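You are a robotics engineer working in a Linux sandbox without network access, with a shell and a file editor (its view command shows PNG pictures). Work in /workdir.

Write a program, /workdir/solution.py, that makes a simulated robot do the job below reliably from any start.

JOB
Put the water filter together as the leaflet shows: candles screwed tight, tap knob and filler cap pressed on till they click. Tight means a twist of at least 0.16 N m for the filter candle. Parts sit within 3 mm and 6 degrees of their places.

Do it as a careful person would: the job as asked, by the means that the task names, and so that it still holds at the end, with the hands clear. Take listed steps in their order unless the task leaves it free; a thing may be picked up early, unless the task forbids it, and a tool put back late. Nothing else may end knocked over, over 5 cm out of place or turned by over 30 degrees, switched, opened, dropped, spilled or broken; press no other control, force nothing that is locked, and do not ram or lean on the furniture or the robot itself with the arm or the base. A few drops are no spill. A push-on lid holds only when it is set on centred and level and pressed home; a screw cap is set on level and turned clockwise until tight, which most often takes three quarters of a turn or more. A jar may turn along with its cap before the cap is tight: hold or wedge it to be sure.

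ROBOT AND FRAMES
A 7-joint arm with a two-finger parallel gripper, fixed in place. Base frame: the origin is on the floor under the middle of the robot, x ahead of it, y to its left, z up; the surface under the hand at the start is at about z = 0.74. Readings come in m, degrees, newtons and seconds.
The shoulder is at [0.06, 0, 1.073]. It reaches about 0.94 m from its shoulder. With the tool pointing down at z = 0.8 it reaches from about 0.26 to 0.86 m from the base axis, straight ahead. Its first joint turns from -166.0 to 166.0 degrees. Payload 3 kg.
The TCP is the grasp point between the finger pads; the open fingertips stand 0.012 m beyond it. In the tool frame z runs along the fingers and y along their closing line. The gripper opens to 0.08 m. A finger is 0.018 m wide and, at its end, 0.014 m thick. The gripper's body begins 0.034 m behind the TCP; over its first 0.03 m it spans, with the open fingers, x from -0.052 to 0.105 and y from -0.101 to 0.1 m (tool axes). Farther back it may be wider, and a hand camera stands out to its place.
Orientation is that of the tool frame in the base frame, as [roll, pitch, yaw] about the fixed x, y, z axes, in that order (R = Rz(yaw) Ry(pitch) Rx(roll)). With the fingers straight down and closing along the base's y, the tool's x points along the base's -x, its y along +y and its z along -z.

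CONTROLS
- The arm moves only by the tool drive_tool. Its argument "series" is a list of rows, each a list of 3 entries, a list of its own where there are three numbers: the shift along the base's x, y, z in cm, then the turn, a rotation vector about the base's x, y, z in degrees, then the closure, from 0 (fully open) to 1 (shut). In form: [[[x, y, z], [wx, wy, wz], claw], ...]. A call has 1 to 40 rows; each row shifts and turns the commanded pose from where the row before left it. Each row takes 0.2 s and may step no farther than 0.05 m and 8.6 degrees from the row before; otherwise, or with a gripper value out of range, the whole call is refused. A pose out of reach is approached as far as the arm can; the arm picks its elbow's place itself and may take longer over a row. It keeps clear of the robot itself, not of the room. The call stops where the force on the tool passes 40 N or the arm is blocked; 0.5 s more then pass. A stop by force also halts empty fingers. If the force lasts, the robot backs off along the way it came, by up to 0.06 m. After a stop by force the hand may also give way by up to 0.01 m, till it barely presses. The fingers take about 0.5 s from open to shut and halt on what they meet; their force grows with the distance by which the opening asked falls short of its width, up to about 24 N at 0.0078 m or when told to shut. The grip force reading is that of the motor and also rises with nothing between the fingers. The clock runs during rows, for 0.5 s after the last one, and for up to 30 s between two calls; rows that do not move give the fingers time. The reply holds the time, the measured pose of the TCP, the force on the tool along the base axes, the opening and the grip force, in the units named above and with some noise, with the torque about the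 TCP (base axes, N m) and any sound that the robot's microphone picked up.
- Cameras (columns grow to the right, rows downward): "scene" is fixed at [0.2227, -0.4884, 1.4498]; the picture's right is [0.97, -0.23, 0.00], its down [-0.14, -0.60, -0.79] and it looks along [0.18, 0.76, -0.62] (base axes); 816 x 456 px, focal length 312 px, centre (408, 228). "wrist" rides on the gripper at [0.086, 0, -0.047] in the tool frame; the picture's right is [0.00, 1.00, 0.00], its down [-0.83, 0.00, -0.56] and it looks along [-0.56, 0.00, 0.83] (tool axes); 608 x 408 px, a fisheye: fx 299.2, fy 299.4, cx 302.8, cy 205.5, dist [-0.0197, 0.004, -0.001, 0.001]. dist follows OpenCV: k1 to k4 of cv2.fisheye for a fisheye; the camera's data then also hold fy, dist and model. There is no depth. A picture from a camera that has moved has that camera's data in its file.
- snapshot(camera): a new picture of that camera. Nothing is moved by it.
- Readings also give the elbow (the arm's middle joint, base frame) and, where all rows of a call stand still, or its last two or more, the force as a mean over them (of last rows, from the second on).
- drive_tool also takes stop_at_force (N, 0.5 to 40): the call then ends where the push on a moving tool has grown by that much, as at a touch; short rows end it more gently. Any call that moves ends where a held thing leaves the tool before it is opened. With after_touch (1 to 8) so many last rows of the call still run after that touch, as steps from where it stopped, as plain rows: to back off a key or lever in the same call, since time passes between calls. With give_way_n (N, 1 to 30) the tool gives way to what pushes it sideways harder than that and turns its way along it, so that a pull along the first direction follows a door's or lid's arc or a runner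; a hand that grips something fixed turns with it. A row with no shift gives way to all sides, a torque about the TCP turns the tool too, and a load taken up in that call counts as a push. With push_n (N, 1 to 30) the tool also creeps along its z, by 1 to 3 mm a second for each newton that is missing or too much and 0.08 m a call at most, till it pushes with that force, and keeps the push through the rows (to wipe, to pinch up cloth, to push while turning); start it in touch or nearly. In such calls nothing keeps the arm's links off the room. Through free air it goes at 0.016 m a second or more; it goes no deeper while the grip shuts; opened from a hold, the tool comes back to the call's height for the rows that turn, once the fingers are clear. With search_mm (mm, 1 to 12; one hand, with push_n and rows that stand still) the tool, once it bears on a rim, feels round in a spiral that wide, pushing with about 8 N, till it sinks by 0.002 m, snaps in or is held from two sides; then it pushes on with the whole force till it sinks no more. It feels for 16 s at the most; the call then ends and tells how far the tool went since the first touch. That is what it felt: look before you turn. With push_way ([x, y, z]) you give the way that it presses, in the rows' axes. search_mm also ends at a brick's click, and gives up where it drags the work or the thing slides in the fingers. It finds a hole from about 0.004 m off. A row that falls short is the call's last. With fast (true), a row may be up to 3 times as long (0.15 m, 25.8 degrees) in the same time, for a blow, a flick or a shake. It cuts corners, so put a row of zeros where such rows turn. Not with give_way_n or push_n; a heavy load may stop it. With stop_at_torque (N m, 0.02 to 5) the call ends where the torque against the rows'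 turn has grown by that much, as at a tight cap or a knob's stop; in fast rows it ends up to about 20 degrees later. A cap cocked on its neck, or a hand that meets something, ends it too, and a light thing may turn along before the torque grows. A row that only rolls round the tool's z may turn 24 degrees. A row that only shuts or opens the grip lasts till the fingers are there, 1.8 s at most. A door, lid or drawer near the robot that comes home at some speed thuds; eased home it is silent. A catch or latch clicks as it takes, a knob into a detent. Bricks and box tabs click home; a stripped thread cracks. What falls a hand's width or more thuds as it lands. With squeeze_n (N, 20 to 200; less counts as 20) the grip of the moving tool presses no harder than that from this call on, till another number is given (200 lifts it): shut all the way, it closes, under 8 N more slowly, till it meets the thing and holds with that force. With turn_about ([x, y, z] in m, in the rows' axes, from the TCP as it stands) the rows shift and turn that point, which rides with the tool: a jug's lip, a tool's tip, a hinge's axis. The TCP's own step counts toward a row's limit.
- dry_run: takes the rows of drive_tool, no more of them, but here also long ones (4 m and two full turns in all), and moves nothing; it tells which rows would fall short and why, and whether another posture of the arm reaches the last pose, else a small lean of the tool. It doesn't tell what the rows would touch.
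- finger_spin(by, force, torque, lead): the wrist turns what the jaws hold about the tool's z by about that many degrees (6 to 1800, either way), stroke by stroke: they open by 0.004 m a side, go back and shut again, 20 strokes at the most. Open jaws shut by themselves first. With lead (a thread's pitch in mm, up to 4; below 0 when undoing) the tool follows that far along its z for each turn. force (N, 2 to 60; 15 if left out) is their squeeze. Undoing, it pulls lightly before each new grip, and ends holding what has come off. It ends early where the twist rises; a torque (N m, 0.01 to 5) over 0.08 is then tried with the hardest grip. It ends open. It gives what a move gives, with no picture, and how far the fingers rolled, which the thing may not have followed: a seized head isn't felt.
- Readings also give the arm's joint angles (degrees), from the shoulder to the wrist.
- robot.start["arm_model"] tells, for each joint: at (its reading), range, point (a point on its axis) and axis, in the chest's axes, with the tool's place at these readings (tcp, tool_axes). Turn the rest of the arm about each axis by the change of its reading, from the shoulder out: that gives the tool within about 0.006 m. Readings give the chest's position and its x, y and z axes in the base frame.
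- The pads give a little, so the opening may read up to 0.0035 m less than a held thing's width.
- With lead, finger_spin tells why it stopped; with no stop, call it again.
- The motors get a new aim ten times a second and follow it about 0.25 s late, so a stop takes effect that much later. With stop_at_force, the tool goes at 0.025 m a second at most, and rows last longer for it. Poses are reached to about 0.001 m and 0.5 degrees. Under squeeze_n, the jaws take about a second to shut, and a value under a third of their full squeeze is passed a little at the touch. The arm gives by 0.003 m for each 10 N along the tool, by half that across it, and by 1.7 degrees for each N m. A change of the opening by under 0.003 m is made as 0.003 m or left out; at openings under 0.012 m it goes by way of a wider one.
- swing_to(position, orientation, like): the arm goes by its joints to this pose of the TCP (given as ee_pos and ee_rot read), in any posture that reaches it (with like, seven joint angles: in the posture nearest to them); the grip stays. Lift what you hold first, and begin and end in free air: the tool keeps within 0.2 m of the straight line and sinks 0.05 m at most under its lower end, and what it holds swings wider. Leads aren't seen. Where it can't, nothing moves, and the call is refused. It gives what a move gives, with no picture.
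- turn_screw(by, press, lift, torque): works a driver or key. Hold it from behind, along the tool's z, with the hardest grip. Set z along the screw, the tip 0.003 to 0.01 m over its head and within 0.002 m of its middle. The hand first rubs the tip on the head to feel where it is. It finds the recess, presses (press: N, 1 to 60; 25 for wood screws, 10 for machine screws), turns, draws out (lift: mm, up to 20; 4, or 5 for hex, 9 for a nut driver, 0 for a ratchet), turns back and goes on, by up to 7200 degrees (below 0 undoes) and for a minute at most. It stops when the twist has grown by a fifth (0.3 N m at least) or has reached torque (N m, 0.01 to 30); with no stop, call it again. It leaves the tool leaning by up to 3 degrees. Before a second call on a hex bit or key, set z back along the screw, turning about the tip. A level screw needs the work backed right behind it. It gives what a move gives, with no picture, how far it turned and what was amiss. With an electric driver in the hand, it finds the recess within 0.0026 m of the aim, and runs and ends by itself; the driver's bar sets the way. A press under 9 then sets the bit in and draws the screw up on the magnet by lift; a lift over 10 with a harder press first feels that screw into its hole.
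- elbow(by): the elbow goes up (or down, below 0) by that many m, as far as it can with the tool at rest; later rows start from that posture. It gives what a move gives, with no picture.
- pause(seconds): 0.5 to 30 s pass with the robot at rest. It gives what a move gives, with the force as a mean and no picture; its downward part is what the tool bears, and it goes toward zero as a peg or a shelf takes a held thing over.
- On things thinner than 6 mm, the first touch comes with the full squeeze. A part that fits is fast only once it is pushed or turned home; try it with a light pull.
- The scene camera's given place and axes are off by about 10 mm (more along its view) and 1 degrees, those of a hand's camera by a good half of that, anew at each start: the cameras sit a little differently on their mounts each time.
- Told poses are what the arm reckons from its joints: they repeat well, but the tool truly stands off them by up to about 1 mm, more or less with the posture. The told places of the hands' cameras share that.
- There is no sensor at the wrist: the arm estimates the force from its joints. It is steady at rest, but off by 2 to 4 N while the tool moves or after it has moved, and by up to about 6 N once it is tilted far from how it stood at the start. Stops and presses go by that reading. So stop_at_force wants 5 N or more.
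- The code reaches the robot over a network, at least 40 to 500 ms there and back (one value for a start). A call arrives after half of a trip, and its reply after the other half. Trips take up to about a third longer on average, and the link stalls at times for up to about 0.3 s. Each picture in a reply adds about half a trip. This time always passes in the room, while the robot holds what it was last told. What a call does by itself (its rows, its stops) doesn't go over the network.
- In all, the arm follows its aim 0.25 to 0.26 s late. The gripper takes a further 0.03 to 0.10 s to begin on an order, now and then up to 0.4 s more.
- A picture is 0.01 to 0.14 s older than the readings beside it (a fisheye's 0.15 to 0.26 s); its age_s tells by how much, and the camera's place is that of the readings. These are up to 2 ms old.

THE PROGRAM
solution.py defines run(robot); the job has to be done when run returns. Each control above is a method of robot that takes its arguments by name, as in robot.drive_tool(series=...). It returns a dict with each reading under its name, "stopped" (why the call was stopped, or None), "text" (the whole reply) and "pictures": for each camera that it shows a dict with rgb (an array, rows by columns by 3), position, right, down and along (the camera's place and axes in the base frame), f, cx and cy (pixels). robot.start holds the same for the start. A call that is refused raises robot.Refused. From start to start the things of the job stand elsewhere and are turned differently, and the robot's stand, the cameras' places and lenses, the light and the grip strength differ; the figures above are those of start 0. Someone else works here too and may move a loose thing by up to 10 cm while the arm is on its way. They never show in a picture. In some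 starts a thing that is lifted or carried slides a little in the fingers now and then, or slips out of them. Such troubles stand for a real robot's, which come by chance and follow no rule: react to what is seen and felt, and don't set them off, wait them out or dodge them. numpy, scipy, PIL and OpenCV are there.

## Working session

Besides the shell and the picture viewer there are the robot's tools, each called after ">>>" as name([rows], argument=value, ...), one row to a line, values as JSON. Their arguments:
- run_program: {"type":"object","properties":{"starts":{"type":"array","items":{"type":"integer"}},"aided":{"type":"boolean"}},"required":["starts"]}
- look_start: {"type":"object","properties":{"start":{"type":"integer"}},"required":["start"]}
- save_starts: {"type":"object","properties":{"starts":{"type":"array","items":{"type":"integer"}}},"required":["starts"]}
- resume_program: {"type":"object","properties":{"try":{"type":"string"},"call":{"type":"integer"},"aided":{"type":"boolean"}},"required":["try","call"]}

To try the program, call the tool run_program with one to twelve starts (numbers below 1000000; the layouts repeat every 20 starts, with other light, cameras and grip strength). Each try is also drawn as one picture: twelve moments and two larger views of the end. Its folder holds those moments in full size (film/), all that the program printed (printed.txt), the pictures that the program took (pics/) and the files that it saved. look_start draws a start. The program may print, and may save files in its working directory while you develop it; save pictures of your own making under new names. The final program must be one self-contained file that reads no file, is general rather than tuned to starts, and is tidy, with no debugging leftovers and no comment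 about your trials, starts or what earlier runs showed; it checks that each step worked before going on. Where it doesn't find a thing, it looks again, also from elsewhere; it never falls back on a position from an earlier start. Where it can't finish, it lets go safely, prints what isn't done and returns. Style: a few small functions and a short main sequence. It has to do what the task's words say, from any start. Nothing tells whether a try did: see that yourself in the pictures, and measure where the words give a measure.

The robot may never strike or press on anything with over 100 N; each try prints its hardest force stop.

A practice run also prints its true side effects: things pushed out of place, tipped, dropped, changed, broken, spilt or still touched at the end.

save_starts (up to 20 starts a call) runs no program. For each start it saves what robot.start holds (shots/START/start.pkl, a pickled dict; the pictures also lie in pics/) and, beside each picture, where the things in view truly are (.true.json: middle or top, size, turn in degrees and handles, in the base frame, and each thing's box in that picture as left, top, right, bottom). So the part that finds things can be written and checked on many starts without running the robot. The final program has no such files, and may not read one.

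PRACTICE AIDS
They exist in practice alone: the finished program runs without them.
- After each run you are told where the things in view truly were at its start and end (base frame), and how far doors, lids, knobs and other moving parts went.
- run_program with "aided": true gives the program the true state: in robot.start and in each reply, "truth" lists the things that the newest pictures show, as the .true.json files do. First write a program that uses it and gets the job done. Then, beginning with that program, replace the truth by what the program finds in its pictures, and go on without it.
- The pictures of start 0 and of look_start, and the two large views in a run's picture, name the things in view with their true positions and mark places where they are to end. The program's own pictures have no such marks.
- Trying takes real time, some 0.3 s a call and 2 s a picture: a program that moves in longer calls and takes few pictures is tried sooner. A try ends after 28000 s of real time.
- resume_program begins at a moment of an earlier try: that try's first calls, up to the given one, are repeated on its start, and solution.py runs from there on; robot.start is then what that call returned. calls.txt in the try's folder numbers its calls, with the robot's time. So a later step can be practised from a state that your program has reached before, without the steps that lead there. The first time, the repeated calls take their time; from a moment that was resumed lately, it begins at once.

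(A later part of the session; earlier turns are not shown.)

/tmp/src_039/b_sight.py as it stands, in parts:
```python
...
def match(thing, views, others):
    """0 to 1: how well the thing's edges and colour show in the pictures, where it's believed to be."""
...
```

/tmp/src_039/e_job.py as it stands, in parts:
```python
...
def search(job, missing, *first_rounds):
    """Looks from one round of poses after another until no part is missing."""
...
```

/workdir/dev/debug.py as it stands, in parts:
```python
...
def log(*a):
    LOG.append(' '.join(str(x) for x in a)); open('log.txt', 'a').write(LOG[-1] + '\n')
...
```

```bash
cd /workdir; cat src/e_job.py src/f_main.py
```

```text
# ---------------------------------------------------------------- the robot at the bench

class Job:
    """The arm with its camera, what's known of the bench, and the part in the hand."""

    def __init__(self, robot):
        self.robot, self.arm = robot, Arm(robot)
        self.camera = Camera(self.arm.tool, robot.start["pictures"]["wrist"])
        self.home, self.site, self.bench = self.arm.tool, None, None
        self.held = self.hold = self.taken_from = None

    def look(self):
        return View(self.camera, self.robot.snapshot(camera="wrist")["pictures"]["wrist"], self.arm.reading)

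    def boxes(self):
        """The hand and its load, as boxes in the tool frame."""
        boxes = hand_boxes(max(self.arm.opening, STROKE * (1 - self.arm.closure)))
        if self.held:
            load = carry(self.hold, self.held.kind.cloud)
            boxes = np.vstack([boxes, [[load.min(0), load.max(0)]]])
        return boxes

    def safe_height(self):
        """The tool's height at which hand and load pass over any loose part, wherever that has been put."""
        tallest = max((thing.kind.box[1, 2] for thing in self.bench.loose if thing is not self.held), default=0)
        return self.site[2, 3] + tallest + self.boxes()[:, 1, 2].max() + 0.015

    def travel(self, goal):
        """Goes to the pose, over all that's in the way."""
        start, boxes = self.arm.aim, self.boxes()
        room = self.bench.room([self.held], start, goal)
        lowest = max(start[2, 3], goal[2, 3], self.safe_height() if norm((goal - start)[:2, 3]) > 0.015 else 0)
        for height in lowest + np.arange(0, 0.35, 0.015):
            route = [within_reach(nudged(end, Z * (height - end[2, 3]))) for end in (start, goal)]
            if all(room.clearance(tool, boxes) > 0.02 for tool in leg(*route, 0.1)):
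                break
        self.arm.cross(*route, within_reach(goal))

    def visit(self, tool):
        """Goes with open fingers to the pose, or as far above it as keeps the hand clear."""
        self.arm.closure = 0
        while self.bench.room([], tool).clearance(within_reach(tool), hand_boxes(STROKE)) < 0.025:
            tool = nudged(tool, Z * 0.02)
        self.travel(tool)

    def look_from(self, tool):
        self.visit(tool) if self.bench else self.arm.cross(tool)
        return self.look()


# ---------------------------------------------------------------- finding what stands where

BENCH = 0.74
SURE = 0.45
SURVEY = [((-210, -40, 270), 100, 0), ((-130, -60, 250), 5, -12), ((0, -170, 290), 90, 10),
          ((140, -110, 260), 175, 0), ((230, -130, 250), 90, -12), ((220, -130, 230), 20, 12)]


def survey_poses(site, sideways=0):
    yaw = bearing(site[:3, 0])
    return [facing(carry(site, np.add(place, [sideways, 0, 0]) * MM), yaw + heading, lean) for place, heading, lean in SURVEY]


def poses_round(place):
    outward = bearing(place - SHOULDER)
    return [facing([*place[:2], BENCH + 0.19], outward + turn) @ shift(20) for turn in (-60, 30, 120)]


def find_stand(job):
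    start = bearing(job.home[:3, 3] - SHOULDER)
    for ahead in start, start - 45, start + 45:
        place = SHOULDER + 0.42 * spin(Z, ahead)[:3, 0] + 0.03 * Z
        views = [job.look_from(facing(place, ahead + turn, 10)) for turn in (-45, 0, 45)]
        area = pose([*SHOULDER[:2], BENCH], Z * (ahead - 90)) @ shift(y=550), 1.6, 0.8
        stand, found = find(STAND, views, area, [], 4 * MM)
        note("stand", stand, found)
        if found > 0.35:
            return stand
    raise Trouble("the stand isn't in sight")


def calibrate(stand, views):
    """Finds the camera's mount from where each picture alone shows the stand."""
    for span, step in (27, 3), (9, 1.5):
        rows, misses = [np.diag([0, 0, 0.1, 0, 0, 0])], [np.zeros(6)]
        for view in views:
            seen = Thing(STAND, stand.frame)
            best_of(seen, [view], [], around(seen.frame, [(axis, span, step) for axis in (X, Y, Z)]))
            fit([seen], [view], [], np.array([20, 20, 20, 0.5, 0.5, 3]), (6, 4, 3))
            weight = match(seen, [view], []) ** 2
            rows.append(weight * np.c_[np.eye(3), -view.frame[:3, :3]])
            misses.append(weight * (seen.place - stand.place))
        change = np.linalg.lstsq(np.vstack(rows), np.concatenate(misses), rcond=None)[0]
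        stand.frame = nudged(stand.frame, change[:3])
        views[0].camera.mount = views[0].camera.mount @ pose(change[3:])
        fit([stand], views, [], ON_BENCH, (6, 4, 3, 2), calibrate=True)


def survey(job):
    """Finds the stand, calibrates the camera on it, and finds every part."""
    for _ in range(3):
        job.camera.mount = job.camera.told
        stand = find_stand(job)
        views = [job.look_from(tool) for tool in survey_poses(stand.frame)]
        calibrate(stand, views)
        note("calibrated %s" % np.round([match(stand, [view], []) for view in views], 2), stand, match(stand, views, []))
        if min(match(stand, [view], []) for view in views) > 0.25:
            break
    job.site, job.bench = stand.frame, Bench([stand], [])
    missing = take_stock(job, views, PARTS)
    fit(job.bench.things, views, job.bench.things, ON_BENCH, (3, 2, 1.5, 1.5), calibrate=True)
    job.site = stand.frame
    search(job, missing)
    job.bench = Bench([stand], job.bench.loose)


def take_stock(job, views, missing):
    """Brings the bench up to date from the pictures; returns the kinds of the parts that are still missing."""
    bench, area = job.bench, (job.site @ shift(30, -20), 1.04, 0.56)
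    for thing in [thing for thing in bench.loose if in_view(thing, views, bench.things)]:
        if settle(thing, views, bench.things) < SURE:
            note("gone", thing, match(thing, views, bench.things))
            bench.loose.remove(thing)
            missing = [*missing, thing.kind]
    unseen = []
    for kind in sorted(missing, key=[STAND, *PARTS].index):
        thing, found = find(kind, views, area, bench.loose if kind is STAND else bench.things)
        if found < 0.7 and kind in LIES and job.taken_from is not None:
            fallen, better = find_fallen(kind, views, area, bench.things)
            note("fallen %.0f" % (tilt(fallen.frame) if fallen else 0), fallen, better)
            thing, found = (fallen, better) if better > max(found + 0.08, 0.55) else (thing, found)
        note("found " + kind.name, thing, found)
        if found < SURE:
            unseen.append(kind)
        elif kind is STAND:
            bench.move_filter(thing.frame)
            fit(bench.built, views, bench.things, ON_BENCH)
        else:
            bench.loose.append(thing)
    return unseen


def search(job, missing, *first_rounds):
    """Looks from one round of poses after another until no part is missing."""
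    for tools in [*first_rounds, *(survey_poses(job.site, sideways) for sideways in (50, -50, 0))]:
        if missing:
            missing = take_stock(job, [job.look_from(tool) for tool in tools], missing)
    if missing:
        raise Trouble(f"no {missing[0].name} is in sight")


def at_seat(job, thing, seat):
    """Looks for the part at its seat, where it may also lie askew; tells whether it's there."""
    things, views = job.bench.things, []
    for swing, tip in (0, 0), (40, 24 if thing.kind is WASHER else 8):
        if swing:
            job.travel(nudged(job.arm.aim, turn=Z * swing * np.sign(45 - wrist_turn(job.arm.aim))))
        views.append(job.look())
        fits = []
        for frame in around(seat, turns=[(X, tip, 8), (Y, tip, 8)]):
            thing.frame = nudged(frame, Z * (seat[2, 3] - carry(frame, thing.kind.cloud)[:, 2].min()))
            best_of(thing, views, things, around(thing.frame, [(axis, 6 if tip else 3, 1.5) for axis in (X, Y, Z)]))
            fit([thing], views, things, FREE)
            fits.append((match(thing, views, things) - tilt(thing.frame) / 100, thing.frame))
        found, thing.frame = max(fits, key=lambda result: result[0])
        off = inv(seat) @ thing.frame
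        note("seated %s %.1f" % ((off[:3, 3] / MM).round(1), tilt(off)), thing, found)
        if found > 0.52 and norm(off[:3, 3]) < 3 * MM and tilt(off) < 3:
            break
    return found > 0.4 and off[2, 3] > -4 * MM


def locate(job, thing, step):
    """Finds a part that has been let go, lost or moved: at the step's seat, or else on the bench."""
    place, seat = thing.place, job.bench.seat(step)
    if thing not in job.bench.loose:
        search(job, [STAND])
    elif thing.kind is not step.kind or norm((place - seat[:3, 3])[:2]) > 0.06 or not at_seat(job, thing, seat):
        job.bench.loose.remove(thing)
        search(job, [thing.kind], poses_round(place))


# ---------------------------------------------------------------- taking a part

class Mishap(Exception):
    """A thing isn't where it was believed to be."""


def confirm(job, thing):
    """Looks whether the loose thing is still in its place, and fits it there; returns the picture."""
    view, before = job.look(), thing.frame
    others = [other for other in job.bench.things if other is not thing]
    if uncovered(thing, view, others) < 0.4:
        return view
    found, rival = settle(thing, [view], others), find(thing.kind, [view], (before, 0.3, 0.3), others)[1]
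    note("confirm rival %.2f" % rival, thing, found)
    if found < max(0.33, rival - 0.15):
        thing.frame = before
        raise Mishap(thing)
    return view


def fit_load(thing, view, things):
    """Fits the held thing as it sat, or else as it sits after sliding down or swinging between the pads."""
    start, pinch, edges = thing.frame, view.tool @ shift(z=8), view.edges_of(thing, things)
    swivels = thing.kind is COVER  # it's held by its round neck
    doubt = np.array([1, 0.05, 1, 1, 2, 1 if swivels else 0.1])
    fit([thing], [view], things, doubt, about=pinch)
    firm, thing.frame = thing.frame, start
    best_of(thing, [view], things, around(start, [(Z, 9, 1)], [(pinch[:3, 1], 9, 1), (Z, 8 * swivels, 1)], pinch[:3, 3]))
    fit([thing], [view], things, doubt, about=pinch)
    slid = gain(view, edges, firm, thing.frame)
    if slid < 0.05:
        thing.frame = firm
    note("load %d %.1f px %.2f" % (slid >= 0.05, drift(thing, view, start), slid), thing, match(thing, [view], things))
    return match(thing, [view], things)


def track_load(job, slack=2):
    """Looks whether the held part is still there, and whether it has slid by over `slack` pixels; returns the picture."""
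    thing, view, things = job.held, job.look(), job.bench.things
    kept = thing.frame = view.tool @ job.hold
    if not job.arm.holds:
        job.held = None
        raise Mishap(thing)
    if len(view.edges_of(thing, things)) > 20 and fit_load(thing, view, things) < 0.25:
        raise Mishap(thing)
    if drift(thing, view, kept) > slack:
        job.hold = inv(view.tool) @ thing.frame
    return view


def approach(job, thing, grip):
    """Brings the open fingers round the thing, which is looked at from above and again from there."""
    hover = nudged(thing.frame @ grip.entry, Z * 0.075)
    job.travel(nudged(hover, Z * max(job.safe_height() - hover[2, 3], 0)))
    above = confirm(job, thing)
    seen = thing.frame
    for _ in range(3):
        aimed = thing.frame
        arrived = job.arm.align(aimed @ grip.entry, 1 * MM)
        near = confirm(job, thing)
        if norm((thing.frame - seen)[:3, 3]) < 3 * MM:
            fit([thing], [above, near], job.bench.things, ON_BENCH, (2, 1.5))
            note("joint", thing, match(thing, [above, near], job.bench.things))
        if arrived and norm((thing.frame - aimed)[:3, 3]) < 1.5 * MM:
            return
    if not arrived:
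        raise Mishap(thing)


def pick(job, thing, grip):
    arm = job.arm
    arm.closure = 1 - grip.opening / STROKE
    approach(job, thing, grip)
    arm.jaws(grip.squeeze)
    if not arm.holds or not -4.5 * MM < arm.opening - grip.width < 3 * MM:
        arm.jaws(grip.opening)
        raise Mishap(thing)
    miss = (inv(arm.tool) @ thing.frame @ grip.entry)[:3, 3]
    job.held, job.hold, job.taken_from = thing, pose(miss * [1, 0, 1]) @ inv(grip.tool), thing.frame
    arm.rise(0.03)
    track_load(job, slack=0)


# ---------------------------------------------------------------- putting a part in its place

FEELS = [(0, 0), (0, 0), (1.3, 0), (-1.3, 0), (0, 1.3), (0, -1.3)]


def carry_over(job, seat, height):
    """Brings the held part over the seat, turned as suits the hand; returns the seat turned that way."""
    goal = job.bench.room([job.held], seat).best_release(job.held.kind, inv(job.hold), seat)[0]
    job.travel(nudged(goal, Z * height))
    return goal @ job.hold


def release(job):
    job.arm.jaws(max(job.arm.opening + 0.006, 0.015))
    job.held = None
    job.arm.rise(0.05)


def set_down(job, spot):
    spot = carry_over(job, spot, 0.04)
    with contextlib.suppress(Mishap):
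        track_load(job)
    if job.held:
        job.arm.creep(nudged(spot @ inv(job.hold), -Z * 0.003), 5)
        job.held.frame = spot
    release(job)


def line_up(job, step, offset):
    """Brings the held part over its base, to just above where it engages; returns the hand's pose for letting go."""
    base, things, view = job.bench.base(step), job.bench.things, track_load(job)
    before = base.frame
    if uncovered(base, view, things) < 0.5 or settle(base, [view], things) < 0.35:
        base.frame = before
        fit([base], [view], things, STEADY)
        if max(match(thing, [view], things) for thing in job.bench.built) < 0.35:
            raise Mishap(base)
    note("base", base, match(base, [view], things))
    for _ in range(3):
        goal, hold = nudged(job.bench.seat(step) @ offset @ inv(job.hold), Z * step.drop), job.hold
        job.arm.align(nudged(goal, Z * (step.rim + 0.002)), 0.4 * MM)
        track_load(job)
        if hold is job.hold:
            break
    return goal


def insert(job, step):
    """Lowers the held part into its seat. Where it catches it's pushed a little harder; off a rim it's lifted again."""
    arm, seat = job.arm, job.bench.seat(step)
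    arm.clicked = False
    turn = pose(turn=turn_between(np.eye(4), inv(seat) @ carry_over(job, nudged(seat, Z * step.drop), step.rim + 0.027)))
    for feel in FEELS:
        goal = line_up(job, step, shift(*feel) @ turn)
        for force in 5, 10:
            stopped = arm.creep(nudged(goal, -Z * (0.001 if step.drop else 0.005)), force)
            job.held.frame, left = arm.tool @ job.hold, (arm.tool - goal)[2, 3]
            note("in %s" % ((arm.tool - goal)[:3, 3] / MM).round(1), job.held, 0)
            if not stopped or left < (1.2 if step.drop else 2.5) * MM:
                return release(job)
            if left > step.rim - 2 * MM:
                break
        arm.move(nudged(goal, Z * (step.rim + 0.027)), speed=0.05)
    raise Mishap(job.bench.base(step))


def move_part(job, step):
    """Takes the step's part to its seat, or first sets aside what's in the way."""
    thing, grip, spot = job.bench.next_move(step)
    aside = spot is not None and not thing.fallen
    pick(job, thing, grip)
    insert(job, step) if spot is None else set_down(job, spot)
    confirm(job, thing) if aside else locate(job, thing, step)
    thing.aside = aside


def put_in(job, step):
    """Goes on until a picture shows the step's part in its seat, finding again whatever has moved; returns the part."""
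    bench = job.bench
    for _ in range(14):
        try:
            move_part(job, step)
        except Mishap as mishap:
            note("MISHAP", mishap.args[0], 0)
            set_down(job, job.taken_from) if job.held else job.arm.rise(0.05)
            locate(job, *mishap.args, step)
        for thing in bench.loose:
            if bench.sits(thing, step):
                bench.build_in(thing, step)
                return thing
    raise Trouble(f"the {step.kind.name} doesn't get into its seat")


# ---------------------------------------------------------------- pressing on and screwing tight

TIGHT = 0.26


def press(job, thing, tool, opening):
    """Pushes the thing down from this pose of the hand, harder at each try, until it has clicked."""
    arm = job.arm
    arm.closure = 1 - opening / STROKE
    job.travel(nudged(tool, Z * 0.015))
    arm.align(tool, 0.7 * MM)
    for force in 16, 24, 32:
        arm.creep(nudged(tool, -Z * 0.02), force)
        arm.move(nudged(arm.tool, Z * 0.0005))
        if arm.clicked:
            break
    arm.rise(0.05, 0.03)
    if not arm.clicked:
        raise Trouble(f"the {thing.kind.name} doesn't click")
    thing.frame = thing.frame @ shift(z=-2)


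def press_knob(job, knob):
    """One open finger presses the knob while the hand's body keeps the light tank from tipping."""
    tank = next(thing for thing in job.bench.built if thing.kind is LOWER)
    press(job, knob, tank.frame @ facing(np.array([0, -47, 73]) * MM, 180), STROKE)


def press_cap(job, cap):
    press(job, cap, facing(carry(cap.frame, Z * 0.045), bearing(-job.arm.tool[:3, 0])), 0)


def screw(job, candle):
    """Turns the candle down its stud until it takes the twist without turning on."""
    arm, tight = job.arm, False
    tool = job.bench.room([candle], candle.frame).best_release(CANDLE, GRIPS[CANDLE][0].tool, candle.frame)[0]
    arm.closure = 1 - 0.04 / STROKE
    job.travel(nudged(tool, Z * 0.03))
    arm.align(tool, 0.7 * MM)
    for _ in range(6):
        if not tight:
            arm.take(job.robot.finger_spin(by=1440, force=24, torque=TIGHT, lead=1.6))
            reason = arm.reading["stopped"] or ""
            slips = re.search(r"at about ([\d.]+) N m", reason)
            tight = float(slips[1]) > 0.2 if slips else "twist" in reason and arm.reading["fingers rolled"] < 30
    release(job)
    home = nudged(candle.frame, -Z * THREAD)
    if not (tight and at_seat(job, candle, home) and (candle.frame - home)[2, 3] < THREAD / 2):
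        raise Trouble("a filter candle doesn't get tight")
    candle.frame = home


def assemble(job, step):
    """Does one step of the leaflet."""
    thing = put_in(job, step)
    fasten = {KNOB: press_knob, CANDLE: screw, CAP: press_cap}.get(step.kind)
    if fasten:
        fasten(job, thing)


def withdraw(job):
    """Puts back what the hand still holds, and takes the hand clear."""
    if job.held and job.arm.holds:
        job.arm.rise(0.04, 0.03)
        set_down(job, job.taken_from)
    if job.bench:
        job.arm.rise(0.05)
        job.visit(job.home)


def run(robot):
    job, steps = Job(robot), list(STEPS)
    try:
        survey(job)
        while steps:
            step = job.bench.next_step(steps)
            assemble(job, step)
            steps.remove(step)
        print("The water filter is put together.")
    except (Trouble, Mishap, robot.Refused) as trouble:
        print(f"Stopped: {trouble}. Not fitted: {', '.join(step.kind.name for step in steps)}.")
    withdraw(job)
```

```bash
cd /workdir; sed -n 76,100p src/b_sight.py; cat dev/debug.py; cat lg.sh sm.sh fl.sh; cat dev/vv.py
```

```text
            seen &= leave <= enter
        return seen

    def stray(self, colour, things):
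        """The map of a colour, less what these things account for."""
        image = self.colours[colour].copy()
        for thing in things:
            if thing.kind.colour == colour:
                cv2.fillConvexPoly(image, cv2.convexHull(np.int32(self.project(thing.cloud()))), 0)
        return image

    def edges_of(self, thing, others):
        """The thing's edge samples that this picture should show."""
        eye = carry(inv(thing.frame), self.frame[:3, 3])
        points, _, left, right = np.moveaxis(thing.kind.edges, 1, 0)
        front = [((eye - points) * side).sum(1) > 0 for side in (left, right)]
        edges = thing.kind.edges[(front[0] != front[1]) | front[0] & ((left * right).sum(1) < 0.9)]
        points = carry(thing.frame, edges[:, 0] + 0.6 * MM * unit(edges[:, 2] + edges[:, 3]))
        seen = self.shows(points)
        for cover in [thing, *(other for other in others if other is not thing)]:
            back = inv(cover.frame)
            for shell in cover.kind.shells:
                if seen.any() and not shell.clear:
                    seen[seen] = ~shell.hides(carry(back, points[seen]), carry(back, self.frame[:3, 3]))
        return edges[seen]


# ======== development only
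import pickle, os, time, re
CFG = {}
exec(open('/workdir/dev/cfg.py').read(), CFG)
KINDS = {k.name: k for k in [STAND, *PARTS]}
TN = {'filter stand': STAND, 'drip dish': DISH, 'drip grid': GRID, 'clear lower tank': LOWER, 'mineral cartridge': CARTRIDGE, 'blue upper tank': UPPER, 'red sealing washer': WASHER, 'filter cover': COVER, 'green filler sieve': SIEVE, 'blue tap knob': KNOB, 'filter candle': CANDLE, 'blue filler cap': CAP}
LOG = []; DEV = dict(n=0, truth=[], job=None, views=[])
def log(*a):
    LOG.append(' '.join(str(x) for x in a)); open('log.txt', 'a').write(LOG[-1] + '\n')
def note(tag, thing, m):
    if thing is None: return log('   .', tag)
    job = DEV['job']; S = job.site if job.site is not None else np.eye(4)
    L = inv(S) @ thing.frame; H = inv(job.arm.tool) @ thing.frame; e = ''
    c = [t for t in DEV['truth'] if TN.get(t['name']) is thing.kind]
    if c:
        mid = carry(thing.frame, (thing.kind.cloud.min(0) + thing.kind.cloud.max(0)) / 2)
        t = min(c, key=lambda t: norm(t['centre'] - mid)); e = 'err %s tilt %s' % (((mid - t['centre']) / MM).round(1), t['tilt'])
    log('   .', tag, thing.kind.name.split()[-1], 'm%.2f' % m, 'S', (L[:3, 3] / MM).round(1), 'up', np.degrees(L[:2, 2]).round(1), 'yaw %.1f' % bearing(L[:3, 0]), 'H', (H[:3, 3] / MM).round(1), e)
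def watch(job, r):
    if not r.get('truth') or not job.held: DEV['inhand'] = None; return
    tool = job.arm.tool; mid = carry(tool @ job.hold, job.held.kind.box.mean(0))
    c = [t for t in r['truth'] if TN.get(t['name']) is job.held.kind]
    if not c: return log('   . TRUE held thing not in truth')
    t = min(c, key=lambda t: norm(t['centre'] - mid)); now = carry(inv(tool), np.array(t['centre'])) / MM
    if DEV.get('inhand') is not None and norm(now - DEV['inhand']) > 2: log('   . TRUE SLIDE', t['name'], (now - DEV['inhand']).round(1), 'tilt', t['tilt'], 'at', np.round(t['centre'], 3))
    DEV['inhand'] = now
class Spy:
    def __init__(self, robot): self._r = robot; self.start = robot.start; self.Refused = robot.Refused
    def __getattr__(self, name):
        def call(**k):
            job = DEV['job']
            if name == 'drive_tool' and job and job.held and DEV.get('k') in CFG.get('DROP', []) and DEV.get('k') not in DEV.setdefault('dropped', []) and len(k['series']) > 14 and len(k) == 1 and job.held.kind is STEPS[DEV['k']].kind:
                DEV['dropped'].append(DEV['k']); rng = np.random.default_rng(int(job.arm.reading['t'] * 1000)); n = int(rng.integers(3, 0.62 * len(k['series'])))
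                wide = max(0, 1 - (job.arm.opening + 0.012) / STROKE); rows = k['series'][:n] + [[a, b, wide] for a, b, _ in k['series'][n:n + 4]]
                self._r.drive_tool(series=rows); DEV['n'] += 2
                r = dict(self._r.drive_tool(series=[[[0, 0, 0], [0, 0, 0], k['series'][0][2]]] * 4)); r['stopped'] = 'the held thing left the tool'; log('#%d' % DEV['n'], 'TEST DROP', job.held.kind.name, r['ee_pos']); return r
            r = getattr(self._r, name)(**k); DEV['n'] += 1
            if r.get('truth'): DEV['truth'] = r['truth']
            if name == 'snapshot':
                job = DEV['job']; p = r['pictures'][k['camera']]; DEV['v'] = DEV.get('v', 0) + 1
                pickle.dump(dict(pic=p, opening=job.arm.opening, ee_pos=job.arm.reading['ee_pos'], truth=r.get('truth'), state=dump(job)), open('v%03d.pkl' % DEV['n'], 'wb'))
                log('#%d' % DEV['n'], 'snapshot'); watch(job, r); return r
            o = {a: b for a, b in k.items() if a not in ('series', 'position', 'orientation', 'like')}
            extra = [l for l in r['text'].split('\n') if not re.match(r'(t|ee_pos|ee_rot|ft_force|wrist_torque|opening|finger_force|joint angles|elbow|chest|joints allow|truth)', l) and l.strip()]
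            miss = ''
            if name == 'drive_tool' and 'ee_pos' in r:
                miss = 'rows %d' % len(k['series'])
            log('#%d' % DEV['n'], name, o, miss, *(['t%.0f' % r['t'], 'p', r['ee_pos'], 'F', r['ft_force'], 'T', r['wrist_torque'], 'o%.1f' % (r['opening'] * 1000), 'q', np.round(r['joint angles']).astype(int)] if 'ee_pos' in r else []), re.sub(r'mean force: [^]]*]|; the commanded pose now[^|]*|[^|]*stops so far[^|]*', '', '|'.join(extra)).replace('the force on the tool changed by as much as was asked', 'FORCE')[:600])
            return r
        return call
def dump(job):
    d = {k: v for k, v in vars(job).items() if k not in ('robot', 'arm', 'camera', 'bench', 'held')}
    s = dict(d=d, gains=job.camera.gains, told=job.camera.told, mount=job.camera.mount, aim=job.arm.aim, closure=job.arm.closure, n=DEV['n'], S=DEV.get('S'))
    if job.bench:
        B = job.bench; pk = lambda L: [(t.kind.name, {k: v for k, v in vars(t).items() if k != 'kind'}) for t in L]
        s.update(built=pk(B.built), loose=pk(B.loose), B={k: v for k, v in vars(B).items() if k not in ('built', 'loose')}, held=B.loose.index(job.held) if job.held in B.loose else None)
    return s
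def unpack(L):
    out = []
    for n, d in L:
        t = Thing(KINDS[n], None); vars(t).update(d if isinstance(d, dict) else dict(frame=d)); out.append(t)
    return out
def restore(robot, s):
    job = Job.__new__(Job); job.robot = robot; job.arm = Arm.__new__(Arm); job.arm.robot = robot; job.arm.reading = robot.start; job.arm.aim = s['aim']; job.arm.closure = s['closure']; job.arm.clicked = False
    job.camera = Camera.__new__(Camera); job.camera.told = s['told']; job.camera.gains = s.get('gains', np.array([1.04, 0.99, 0.98])); job.camera.mount = s['mount']; vars(job).update(s['d'])
    job.bench = Bench(unpack(s['built']), unpack(s['loose'])); vars(job.bench).update(s.get('B', {})); job.held = None if s['held'] is None else job.bench.loose[s['held']]
    DEV['n'] = s['n']; DEV['S'] = s['S']
    return job
def checkpoint(job, k):
    job.arm.follow([job.arm.aim]); pickle.dump(dump(job), open('state%d.pkl' % k, 'wb')); log('=== checkpoint', k, 'call', DEV['n'], 'cpu %.0f' % time.process_time())
def run(robot):
    import traceback
    np.set_printoptions(suppress=True, linewidth=200); robot = Spy(robot)
    try:
        if CFG.get('RESUME'):
            R = CFG['RESUME']; first = R[1]
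            job = DEV['job'] = restore(robot, pickle.load(open('/workdir/runs/%s/state%d.pkl' % R, 'rb')) if len(R) == 2 else pickle.load(open('/workdir/runs/%s/v%03d.pkl' % (R[0], R[2]), 'rb'))['state'])
            if job.held and not job.arm.holds: job.held.frame = job.taken_from; job.held = None
        else:
            job = DEV['job'] = Job(robot); survey(job); first = 0
            d = inv(job.camera.told) @ job.camera.mount; log('mount', (d[:3, 3] / MM).round(2), turn_between(np.eye(4), d).round(2), 'z %.4f' % job.bench.built[0].place[2])
        if CFG.get('TEST'):
            return exec(open(CFG['TEST']).read(), globals() | dict(job=job, robot=robot, arm=job.arm))
        steps = list(STEPS[first:]); exec(CFG.get('PRE', ''), globals() | dict(job=job, steps=steps))
        for k in range(len(STEPS) - len(steps), CFG.get('LAST', len(STEPS))):
            checkpoint(job, k); DEV['k'] = k; step = job.bench.next_step(steps); steps.remove(step)
            try: assemble(job, step)
            except Trouble as e:
                if k not in CFG.get('DROP', []) or k == 13: raise
                log('FAILED step', k, e); print('SKIPPED', k, e); job.arm.rise(0.05)
        checkpoint(job, k + 1); print('DONE')
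    except Exception as e:
        log('FAILED', traceback.format_exc()); print('FAILED', repr(e))
    withdraw(job)
#!/bin/bash
# lg.sh run width from to
f=$(ls -d /workdir/runs/$1* | head -1)
awk -v a=${3:-0} -v b=${4:-9999} '/^#[0-9]+/{n=substr($1,2)+0} n>=a&&n<=b' $f/log.txt | sed "s,|[^|]*stops so far[^|]*,," | grep -v "snapshot$\|\. others" | sed "s/ T \[[^]]*\]//; s/drive_tool//; s/'stop_at_force'/saf/; s/ q \[[^]]*\]//; s/ rows [0-9]*//; s/  */ /g; s/\[ /[/g; s/ \]/]/g; s/stopped in row//; s/out of reach, approached as far as the arm can/OOR/" | cut -c1-${2:-250}
#!/bin/bash
# sm.sh run... : the unusual events of tries
for r in "$@"; do for f in /workdir/runs/$r*; do echo "-- $(basename $f) $(grep -c '\. in \[' $f/log.txt) ins"
awk '/^#[0-9]+/{n=$1} /=== checkpoint/{k=$3} /MISHAP|TRUE|TEST DROP|found.*tilt (.|..|...)X|out of reach.*stretched|\. gone|\. load 1|passed|left the tool|blocked|FAILED|heard: (th|cr)/{print "k" k, n, $0}' $f/log.txt | sed "s/ T \[[^]]*\]//; s/drive_tool//; s/'stop_at_force'/saf/; s/ q \[[^]]*\]//; s/ rows [0-9]*//; s/  */ /g; s/\[ /[/g; s/ \]/]/g; s/ up \[[^]]*\]//; s/ yaw [-0-9.]*//" | cut -c1-${W:-130} | head -${N:-12}
done; done
#!/bin/bash
# fl.sh run : drops and their recovery
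for f in /workdir/runs/$1*; do echo "-- $(basename $f)"
awk '/^#[0-9]+/{n=$1} /=== checkpoint/{k=$3} /MISHAP|TEST DROP|left the tool.*o0\.0|\. found |FAILED|Error/{if(k!="")print "k" k, n, $0}' $f/log.txt | sed -E "s/ H \[[^]]*\]//; s/ +/ /g; s/\[ /[/g; s/ \]/]/g; s/ up \[[^]]*\]//; s/ yaw [-0-9.]*//; s/ \. found [a-z]+ [a-z]+/ f/; s/ \. MISHAP ([a-z]+).*/ MISHAP \1/; s/m0\./m/; s/\.[0-9]*([] ])/\1/g; s/TEST DROP.* ([a-z]+) \[.*/DROP \1/; s/#[0-9]+ #/#/" | cut -c1-${W:-100} | head -${N:-40} | tr '\n' '|'; echo
done
# vv.py run n1 n2 ... : shows the dev snapshots, with the believed edges if suffixed by 'e'; 'z' zooms on the fingers
from lib import *
KINDS={k.name:k for k in [STAND,*PARTS]}
def load(run,n):
    D=pickle.load(open(glob.glob('/workdir/runs/%s*/v%03d.pkl'%(run,n))[0],'rb')); s=D['state']
    cam=Camera.__new__(Camera); cam.told=s['told']; cam.gains=s.get('gains',np.array([1.04,0.99,0.98])); cam.mount=s['mount']; v=View(cam,D['pic'],dict(opening=D['opening'],ee_pos=D.get('ee_pos',(camera_frame(D['pic'])@inv(cam.told))[:3,3])))
    th=[Thing(KINDS[n],d['frame'] if isinstance(d,dict) else d) for n,d in s.get('built',[])+s.get('loose',[])]
    D['held']=None
    if s.get('held') is not None: D['held']=th[len(s['built'])+s['held']]; D['held'].frame=v.tool@s['d']['hold']
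    return v,th,D
if __name__=='__main__':
    ims=[]
    for a in sys.argv[2:]:
        v,th,D=load(sys.argv[1],int(a.rstrip('ez'))); k=2.0 if 'z' in a else 1.15
        im=draw(v,th if 'e' in a else [],k=k)
        if 'z' in a: im=im[:469,150:849]
        ims.append(im)
    mosaic(ims,2,'/workdir/pics/m.png')
```

```bash
cd /workdir; ./lg.sh 039_start59 150 | grep -n -i -E "MISHAP|checkpoint|DONE|gone|fallen|found" | tail -50; ls runs/039_start59/film
```

```text
12: . found upper tank tank m0.75 S [-296.5 77.5 -0.] up [0. -0.] yaw 22.4 H [454.5 369.5 140.1] err [-0.3 0.7 -1.9] tilt 0
13: . found lower tank tank m0.75 S [-293.8 -131.7 0.] up [-0. 0.] yaw -10.6 H [521.5 171.8 125.5] err [-0.1 0.1 -1.9] tilt 0
14: . found cover cover m0.82 S [189.5 139.6 0.] up [-0. -0.] yaw 5.7 H [-13.2 262.7 239.4] err [-1.1 -0.4 -1.8] tilt 0
15: . found drip dish dish m0.78 S [-38. -230.3 0.] up [0. 0.] yaw 1.4 H [318.9 -7.9 168.3] err [-0.6 0.2 -1.9] tilt 0
16: . found filler sieve sieve m0.84 S [167.1 -219.6 -0.] up [0. 0.] yaw 0.0 H [126.6 -67.5 209.] err [-1. -0.3 -1.4] tilt 0
17: . found filler cap cap m0.86 S [251.3 -204.3 -0.] up [0. 0.] yaw -0.0 H [44.1 -81.7 226.5] err [0.3 -0.1 -1.3] tilt 0
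18: . found drip grid grid m0.84 S [65. -213.3 0.] up [0. 0.] yaw -6.9 H [218.5 -26.9 189.6] err [-0.7 0.4 -1.4] tilt 0
19: . found mineral cartridge cartridge m0.81 S [-148.2 -209. 0.] up [-0. 0.] yaw 0.0 H [413.3 49.6 148.3] err [-0.3 0.3 -1.4] tilt 0
20: . found filter candle candle m0.78 S [373.9 -14.3 0.] up [0. 0.] yaw 0.0 H [-131.8 55.3 264.2] err [0.3 -0.6 -1.9] tilt 0
21: . found filter candle candle m0.73 S [286.2 18.6 0.] up [0. 0.] yaw -0.0 H [-62. 116. 249.5] err [-0.3 -0.3 -1.9] tilt 0
22: . found filter candle candle m0.72 S [199.8 -46.4 0.] up [-0. -0.] yaw -0.0 H [39. 84.2 227.9] err [-0.4 -0.1 -1.9] tilt 0
23: . found sealing washer washer m0.93 S [240.2 -122.2 0.] up [0. 0.] yaw 0.0 H [27.1 -0.8 230.3] err [-0.5 -0.2 -1.9] tilt 0
24: . found sealing washer washer m0.92 S [154.9 -130.6 0.] up [0. 0.] yaw 0.0 H [108.3 20.3 213.1] err [-0.7 0.2 -1.9] tilt 0
25: . found sealing washer washer m0.91 S [310.6 -80.1 0.] up [0. 0.] yaw -0.0 H [-51.7 14.9 247.1] err [0.1 -0.3 -1.9] tilt 0
26: . found tap knob knob m0.84 S [364.4 -80.7 -0.] up [-0. -0.] yaw 0.0 H [-101. -3.9 257.5] err [-0.3 0.2 -1.9] tilt 0
29:=== checkpoint 0 call 19 cpu 18
52:=== checkpoint 1 call 38 cpu 19
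73:=== checkpoint 2 call 55 cpu 20
111:=== checkpoint 3 call 88 cpu 28
148:=== checkpoint 4 call 121 cpu 29
169:=== checkpoint 5 call 138 cpu 30
195: . MISHAP tank m0.00 S [-302.3 93.4 154.2] up [6.9 -16.4] yaw 22.2 H [-0. -46.2 62.2] err [30. 74.8 151.8] tilt 0
200: . found upper tank tank m0.88 S [-266. 8.1 0.] up [0. -0.] yaw 22.2 H [-7.7 -25.5 189.4] err [-0.1 -0.2 -0.5] tilt 0
211: . MISHAP tank m0.00 S [-245.6 7.9 209.9] up [0.1 0.4] yaw 20.4 H [-0.2 -46.1 60.5] err [84.3 151.4 187.4] tilt 110
218: . found upper tank tank m0.85 S [-236.4 -66.9 0.] up [0. 0.] yaw 22.2 H [-64.3 34.5 190.7] err [-0.2 -0.2 -0.5] tilt 0
238:=== checkpoint 6 call 202 cpu 43
258:=== checkpoint 7 call 218 cpu 44
280:=== checkpoint 8 call 236 cpu 45
303:=== checkpoint 9 call 255 cpu 46
331:=== checkpoint 10 call 279 cpu 47
363:=== checkpoint 11 call 307 cpu 48
395:=== checkpoint 12 call 335 cpu 49
418:=== checkpoint 13 call 354 cpu 51
440:=== checkpoint 14 call 372 cpu 52
466:=== checkpoint 15 call 394 cpu 53
00_0s.png
01_33s.png
02_84s.png
03_115s.png
04_156s.png
05_195s.png
06_279s.png
07_350s.png
08_440s.png
09_608s.png
10_924s.png
11_1027s.png
```

View /workdir/runs/039_start59/film/11_1027s.png

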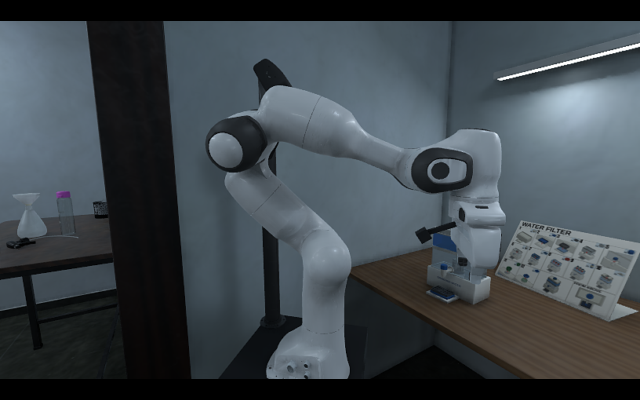

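```bash
cd /workdir; ./lg.sh 039_start59 190 372 400 | tail -50; ls runs/039_start59 | grep -v "^v[0-9]\|^state"
```

```text
#372 {} t978 p [0.5148, 0.572, 1.0897] F [0.0, -0.2, 0.6] o62.4 
=== checkpoint 14 call 372 cpu 52
#373 {} t983 p [0.5465, 0.2504, 0.8422] F [0.4, -1.3, 1.3] o41.3 
 . confirm rival 0.89 cap m0.89 S [250.4 -204.6 -0.] up [0. -0.] yaw -0.1 H [0.2 -1.2 102.7] err [-0.3 0.2 0.1] tilt 0
#375 {saf: 6} t988 p [0.5475, 0.2508, 0.7675] F [-1.3, -1.0, -0.2] o41.3 
 . confirm rival 0.81 cap m0.81 S [250.4 -204.6 -0.] up [0. -0.] yaw -0.1 H [0.5 -0.4 28.] err [-0.3 0.3 0.1] tilt 0
 . joint cap m0.86 S [250.4 -204.6 -0.] up [0. -0.] yaw -0.1 H [0.6 -0.4 28.] err [-0.3 0.3 0.1] tilt 0
#377 {} t990 p [0.5485, 0.251, 0.7678] F [-0.8, -0.1, -0.3] o20.3 
#378 {} t991 p [0.5477, 0.251, 0.7971] F [0.5, -1.2, 0.7] o20.3 
 . load 0 1.6 px 0.00 cap m0.73 S [250.2 -205. 29.8] up [-0.2 0.9] yaw -0.2 H [0.9 0.1 27.8] err [-0.7 -0.7 -0.1] tilt 1
#380 {} t997 p [0.5138, 0.5734, 1.0908] F [0.4, -0.5, 0.8] o20.3 
 . load 0 0.1 px 0.00 cap m0.71 S [-1.6 -0.4 323.4] up [0.1 -0.] yaw 29.2 H [0.9 0. 27.8] err [-0.2 -0.1 -0.5] tilt 1
 . base sieve m0.88 S [-0. -0.1 264.5] up [-0. -0.] yaw -0.4 H [2.9 -1.3 86.7] err [-0.8 0.9 -0.4] tilt 0
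#382 {saf: 6} t1000 p [0.5155, 0.5719, 1.0655] F [0.7, -1.1, -0.8] o20.3 
#383 {saf: 6} t1003 p [0.5152, 0.5727, 1.0662] F [0.8, -2.1, 0.0] o20.3 
 . load 0 0.2 px 0.00 cap m0.70 S [-0.1 0.1 298.8] up [0. 0.] yaw 29.7 H [1. 0. 27.9] err [0.2 -0.9 -0.1] tilt 1
#385 {saf: 5} t1004 p [0.5154, 0.5725, 1.0583] F [1.0, -1.5, 1.0] o20.3  5: FORCE
 . in [0.3 0. 1.] cap m0.00 S [0.3 0. 291.] up [-0.3 0.1] yaw 29.7 H [0.9 0. 27.8] err [0.5 -0.1 0.1] tilt 1
#386 {} t1006 p [0.5154, 0.5723, 1.0581] F [1.1, -1.7, -0.3] o26.2 
#387 {} t1008 p [0.5153, 0.5722, 1.108] F [-0.3, -0.9, 0.8] o26.2 
 . seated [-0.5 -0.1 0.5] 0.4 cap m0.77 S [-0.5 -0.3 290.5] up [-0.4 -0.] yaw -0.4 H [0.5 0.7 78.] err [-0.4 0.3 -0.4] tilt 0
#389 {} t1010 p [0.5137, 0.5728, 1.089] F [-0.6, -0.3, -0.3] o0.0 
#390 {saf: 6} t1012 p [0.5149, 0.5724, 1.0748] F [-0.7, -0.5, 1.2] o0.0 
#391 {saf: 16} t1014 p [0.5151, 0.5723, 1.0703] F [-0.6, -1.1, 2.3] o0.0 heard: snap| 7: FORCE
#392 {} t1015 p [0.5146, 0.5732, 1.0704] F [-0.6, -1.4, 0.8] o0.0 
#393 {} t1018 p [0.5146, 0.573, 1.1199] F [0.3, -0.8, -0.1] o0.0 
#394 {} t1019 p [0.5146, 0.5731, 1.12] F [0.3, -0.8, -0.2] o0.0 
=== checkpoint 15 call 394 cpu 53
#395 {} t1021 p [0.5129, 0.5716, 1.1701] F [0.1, -0.7, -0.5] o0.0 
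#396 {} t1027 p [0.387, -0.0355, 1.0722] F [-0.1, -1.3, 1.6] o79.9 
calls.txt
film
film.png
log.txt
pics
printed.txt
solution.py
```

```bash
cd /workdir; cat > dev/st_drop.py <<'EOF'
import glob,re,collections
seen={}
for f in sorted(glob.glob('/workdir/runs/*/log.txt')):
    L=open(f).read().split('\n'); run=f.split('/')[-2]; k=None
    for i,l in enumerate(L):
        m=re.match(r'=== checkpoint (\d+)',l)
        if m:k=int(m[1])
        if ('left the tool' in l and 'TEST' not in l) or 'TEST DROP' in l:
            nxt=[x for x in L[i:i+60] if re.search(r'\. (found|seated) ',x) and 'tilt' in x]
            mis=[x for x in L[i:i+8] if 'MISHAP' in x]
            if not mis: continue
            name=mis[0].split()[2]
            z=re.search(r'p \[([^]]*)\]',l)
            t=re.search(r'tilt (\d+)',nxt[0])[1] if nxt else '?'
            print(run,k,'TEST' if 'TEST' in l else 'nat ',name,'z',z[1].split(',')[2] if z else '', 'tilt',t)
EOF
python3 dev/st_drop.py | awk '{print $4, $3, $NF, $1, $6}' | sort | awk '{k=$1" "$2; a[k]=a[k]" "$3} END{for(k in a)print k":"a[k]}' | sort; ls runs | wc -l; python3 dev/st_drop.py | grep -E "dish|grid"
```

```text
candle TEST: 0 0 91 91
candle nat: 0 0 0 0 91 91 91
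cap TEST: 0 0 0 0 0
cap nat: 0
cartridge TEST: 0 0 0 0 0 90
cartridge nat: 0 0 90
cover nat: 0
dish nat: 0 18 180 ?
grid nat: 0 0
knob TEST: 0 0 145 90 90 90
knob nat: 90
sieve TEST: 0 0 0 0 180
sieve nat: 180
tank nat: 0 0 0 0
washer TEST: 0 0 0 0 0
washer nat: 0 0 0 0 0 0 0 0 0 0 0 0 0 0 0 0 0 0 0 0 0 0 0 0 0 0 0 0 0 0 0 0 0 0 0 180 51
97
022_start26 0 nat  dish z  0.7965 tilt ?
026_start42 0 nat  dish z  0.8819 tilt 0
026_start48 1 nat  grid z  0.8873 tilt 0
039_start75 0 nat  dish z  0.882 tilt 18
039_start76 1 nat  grid z  0.8878 tilt 0
039_start78 0 nat  dish z  0.8834 tilt 180
```

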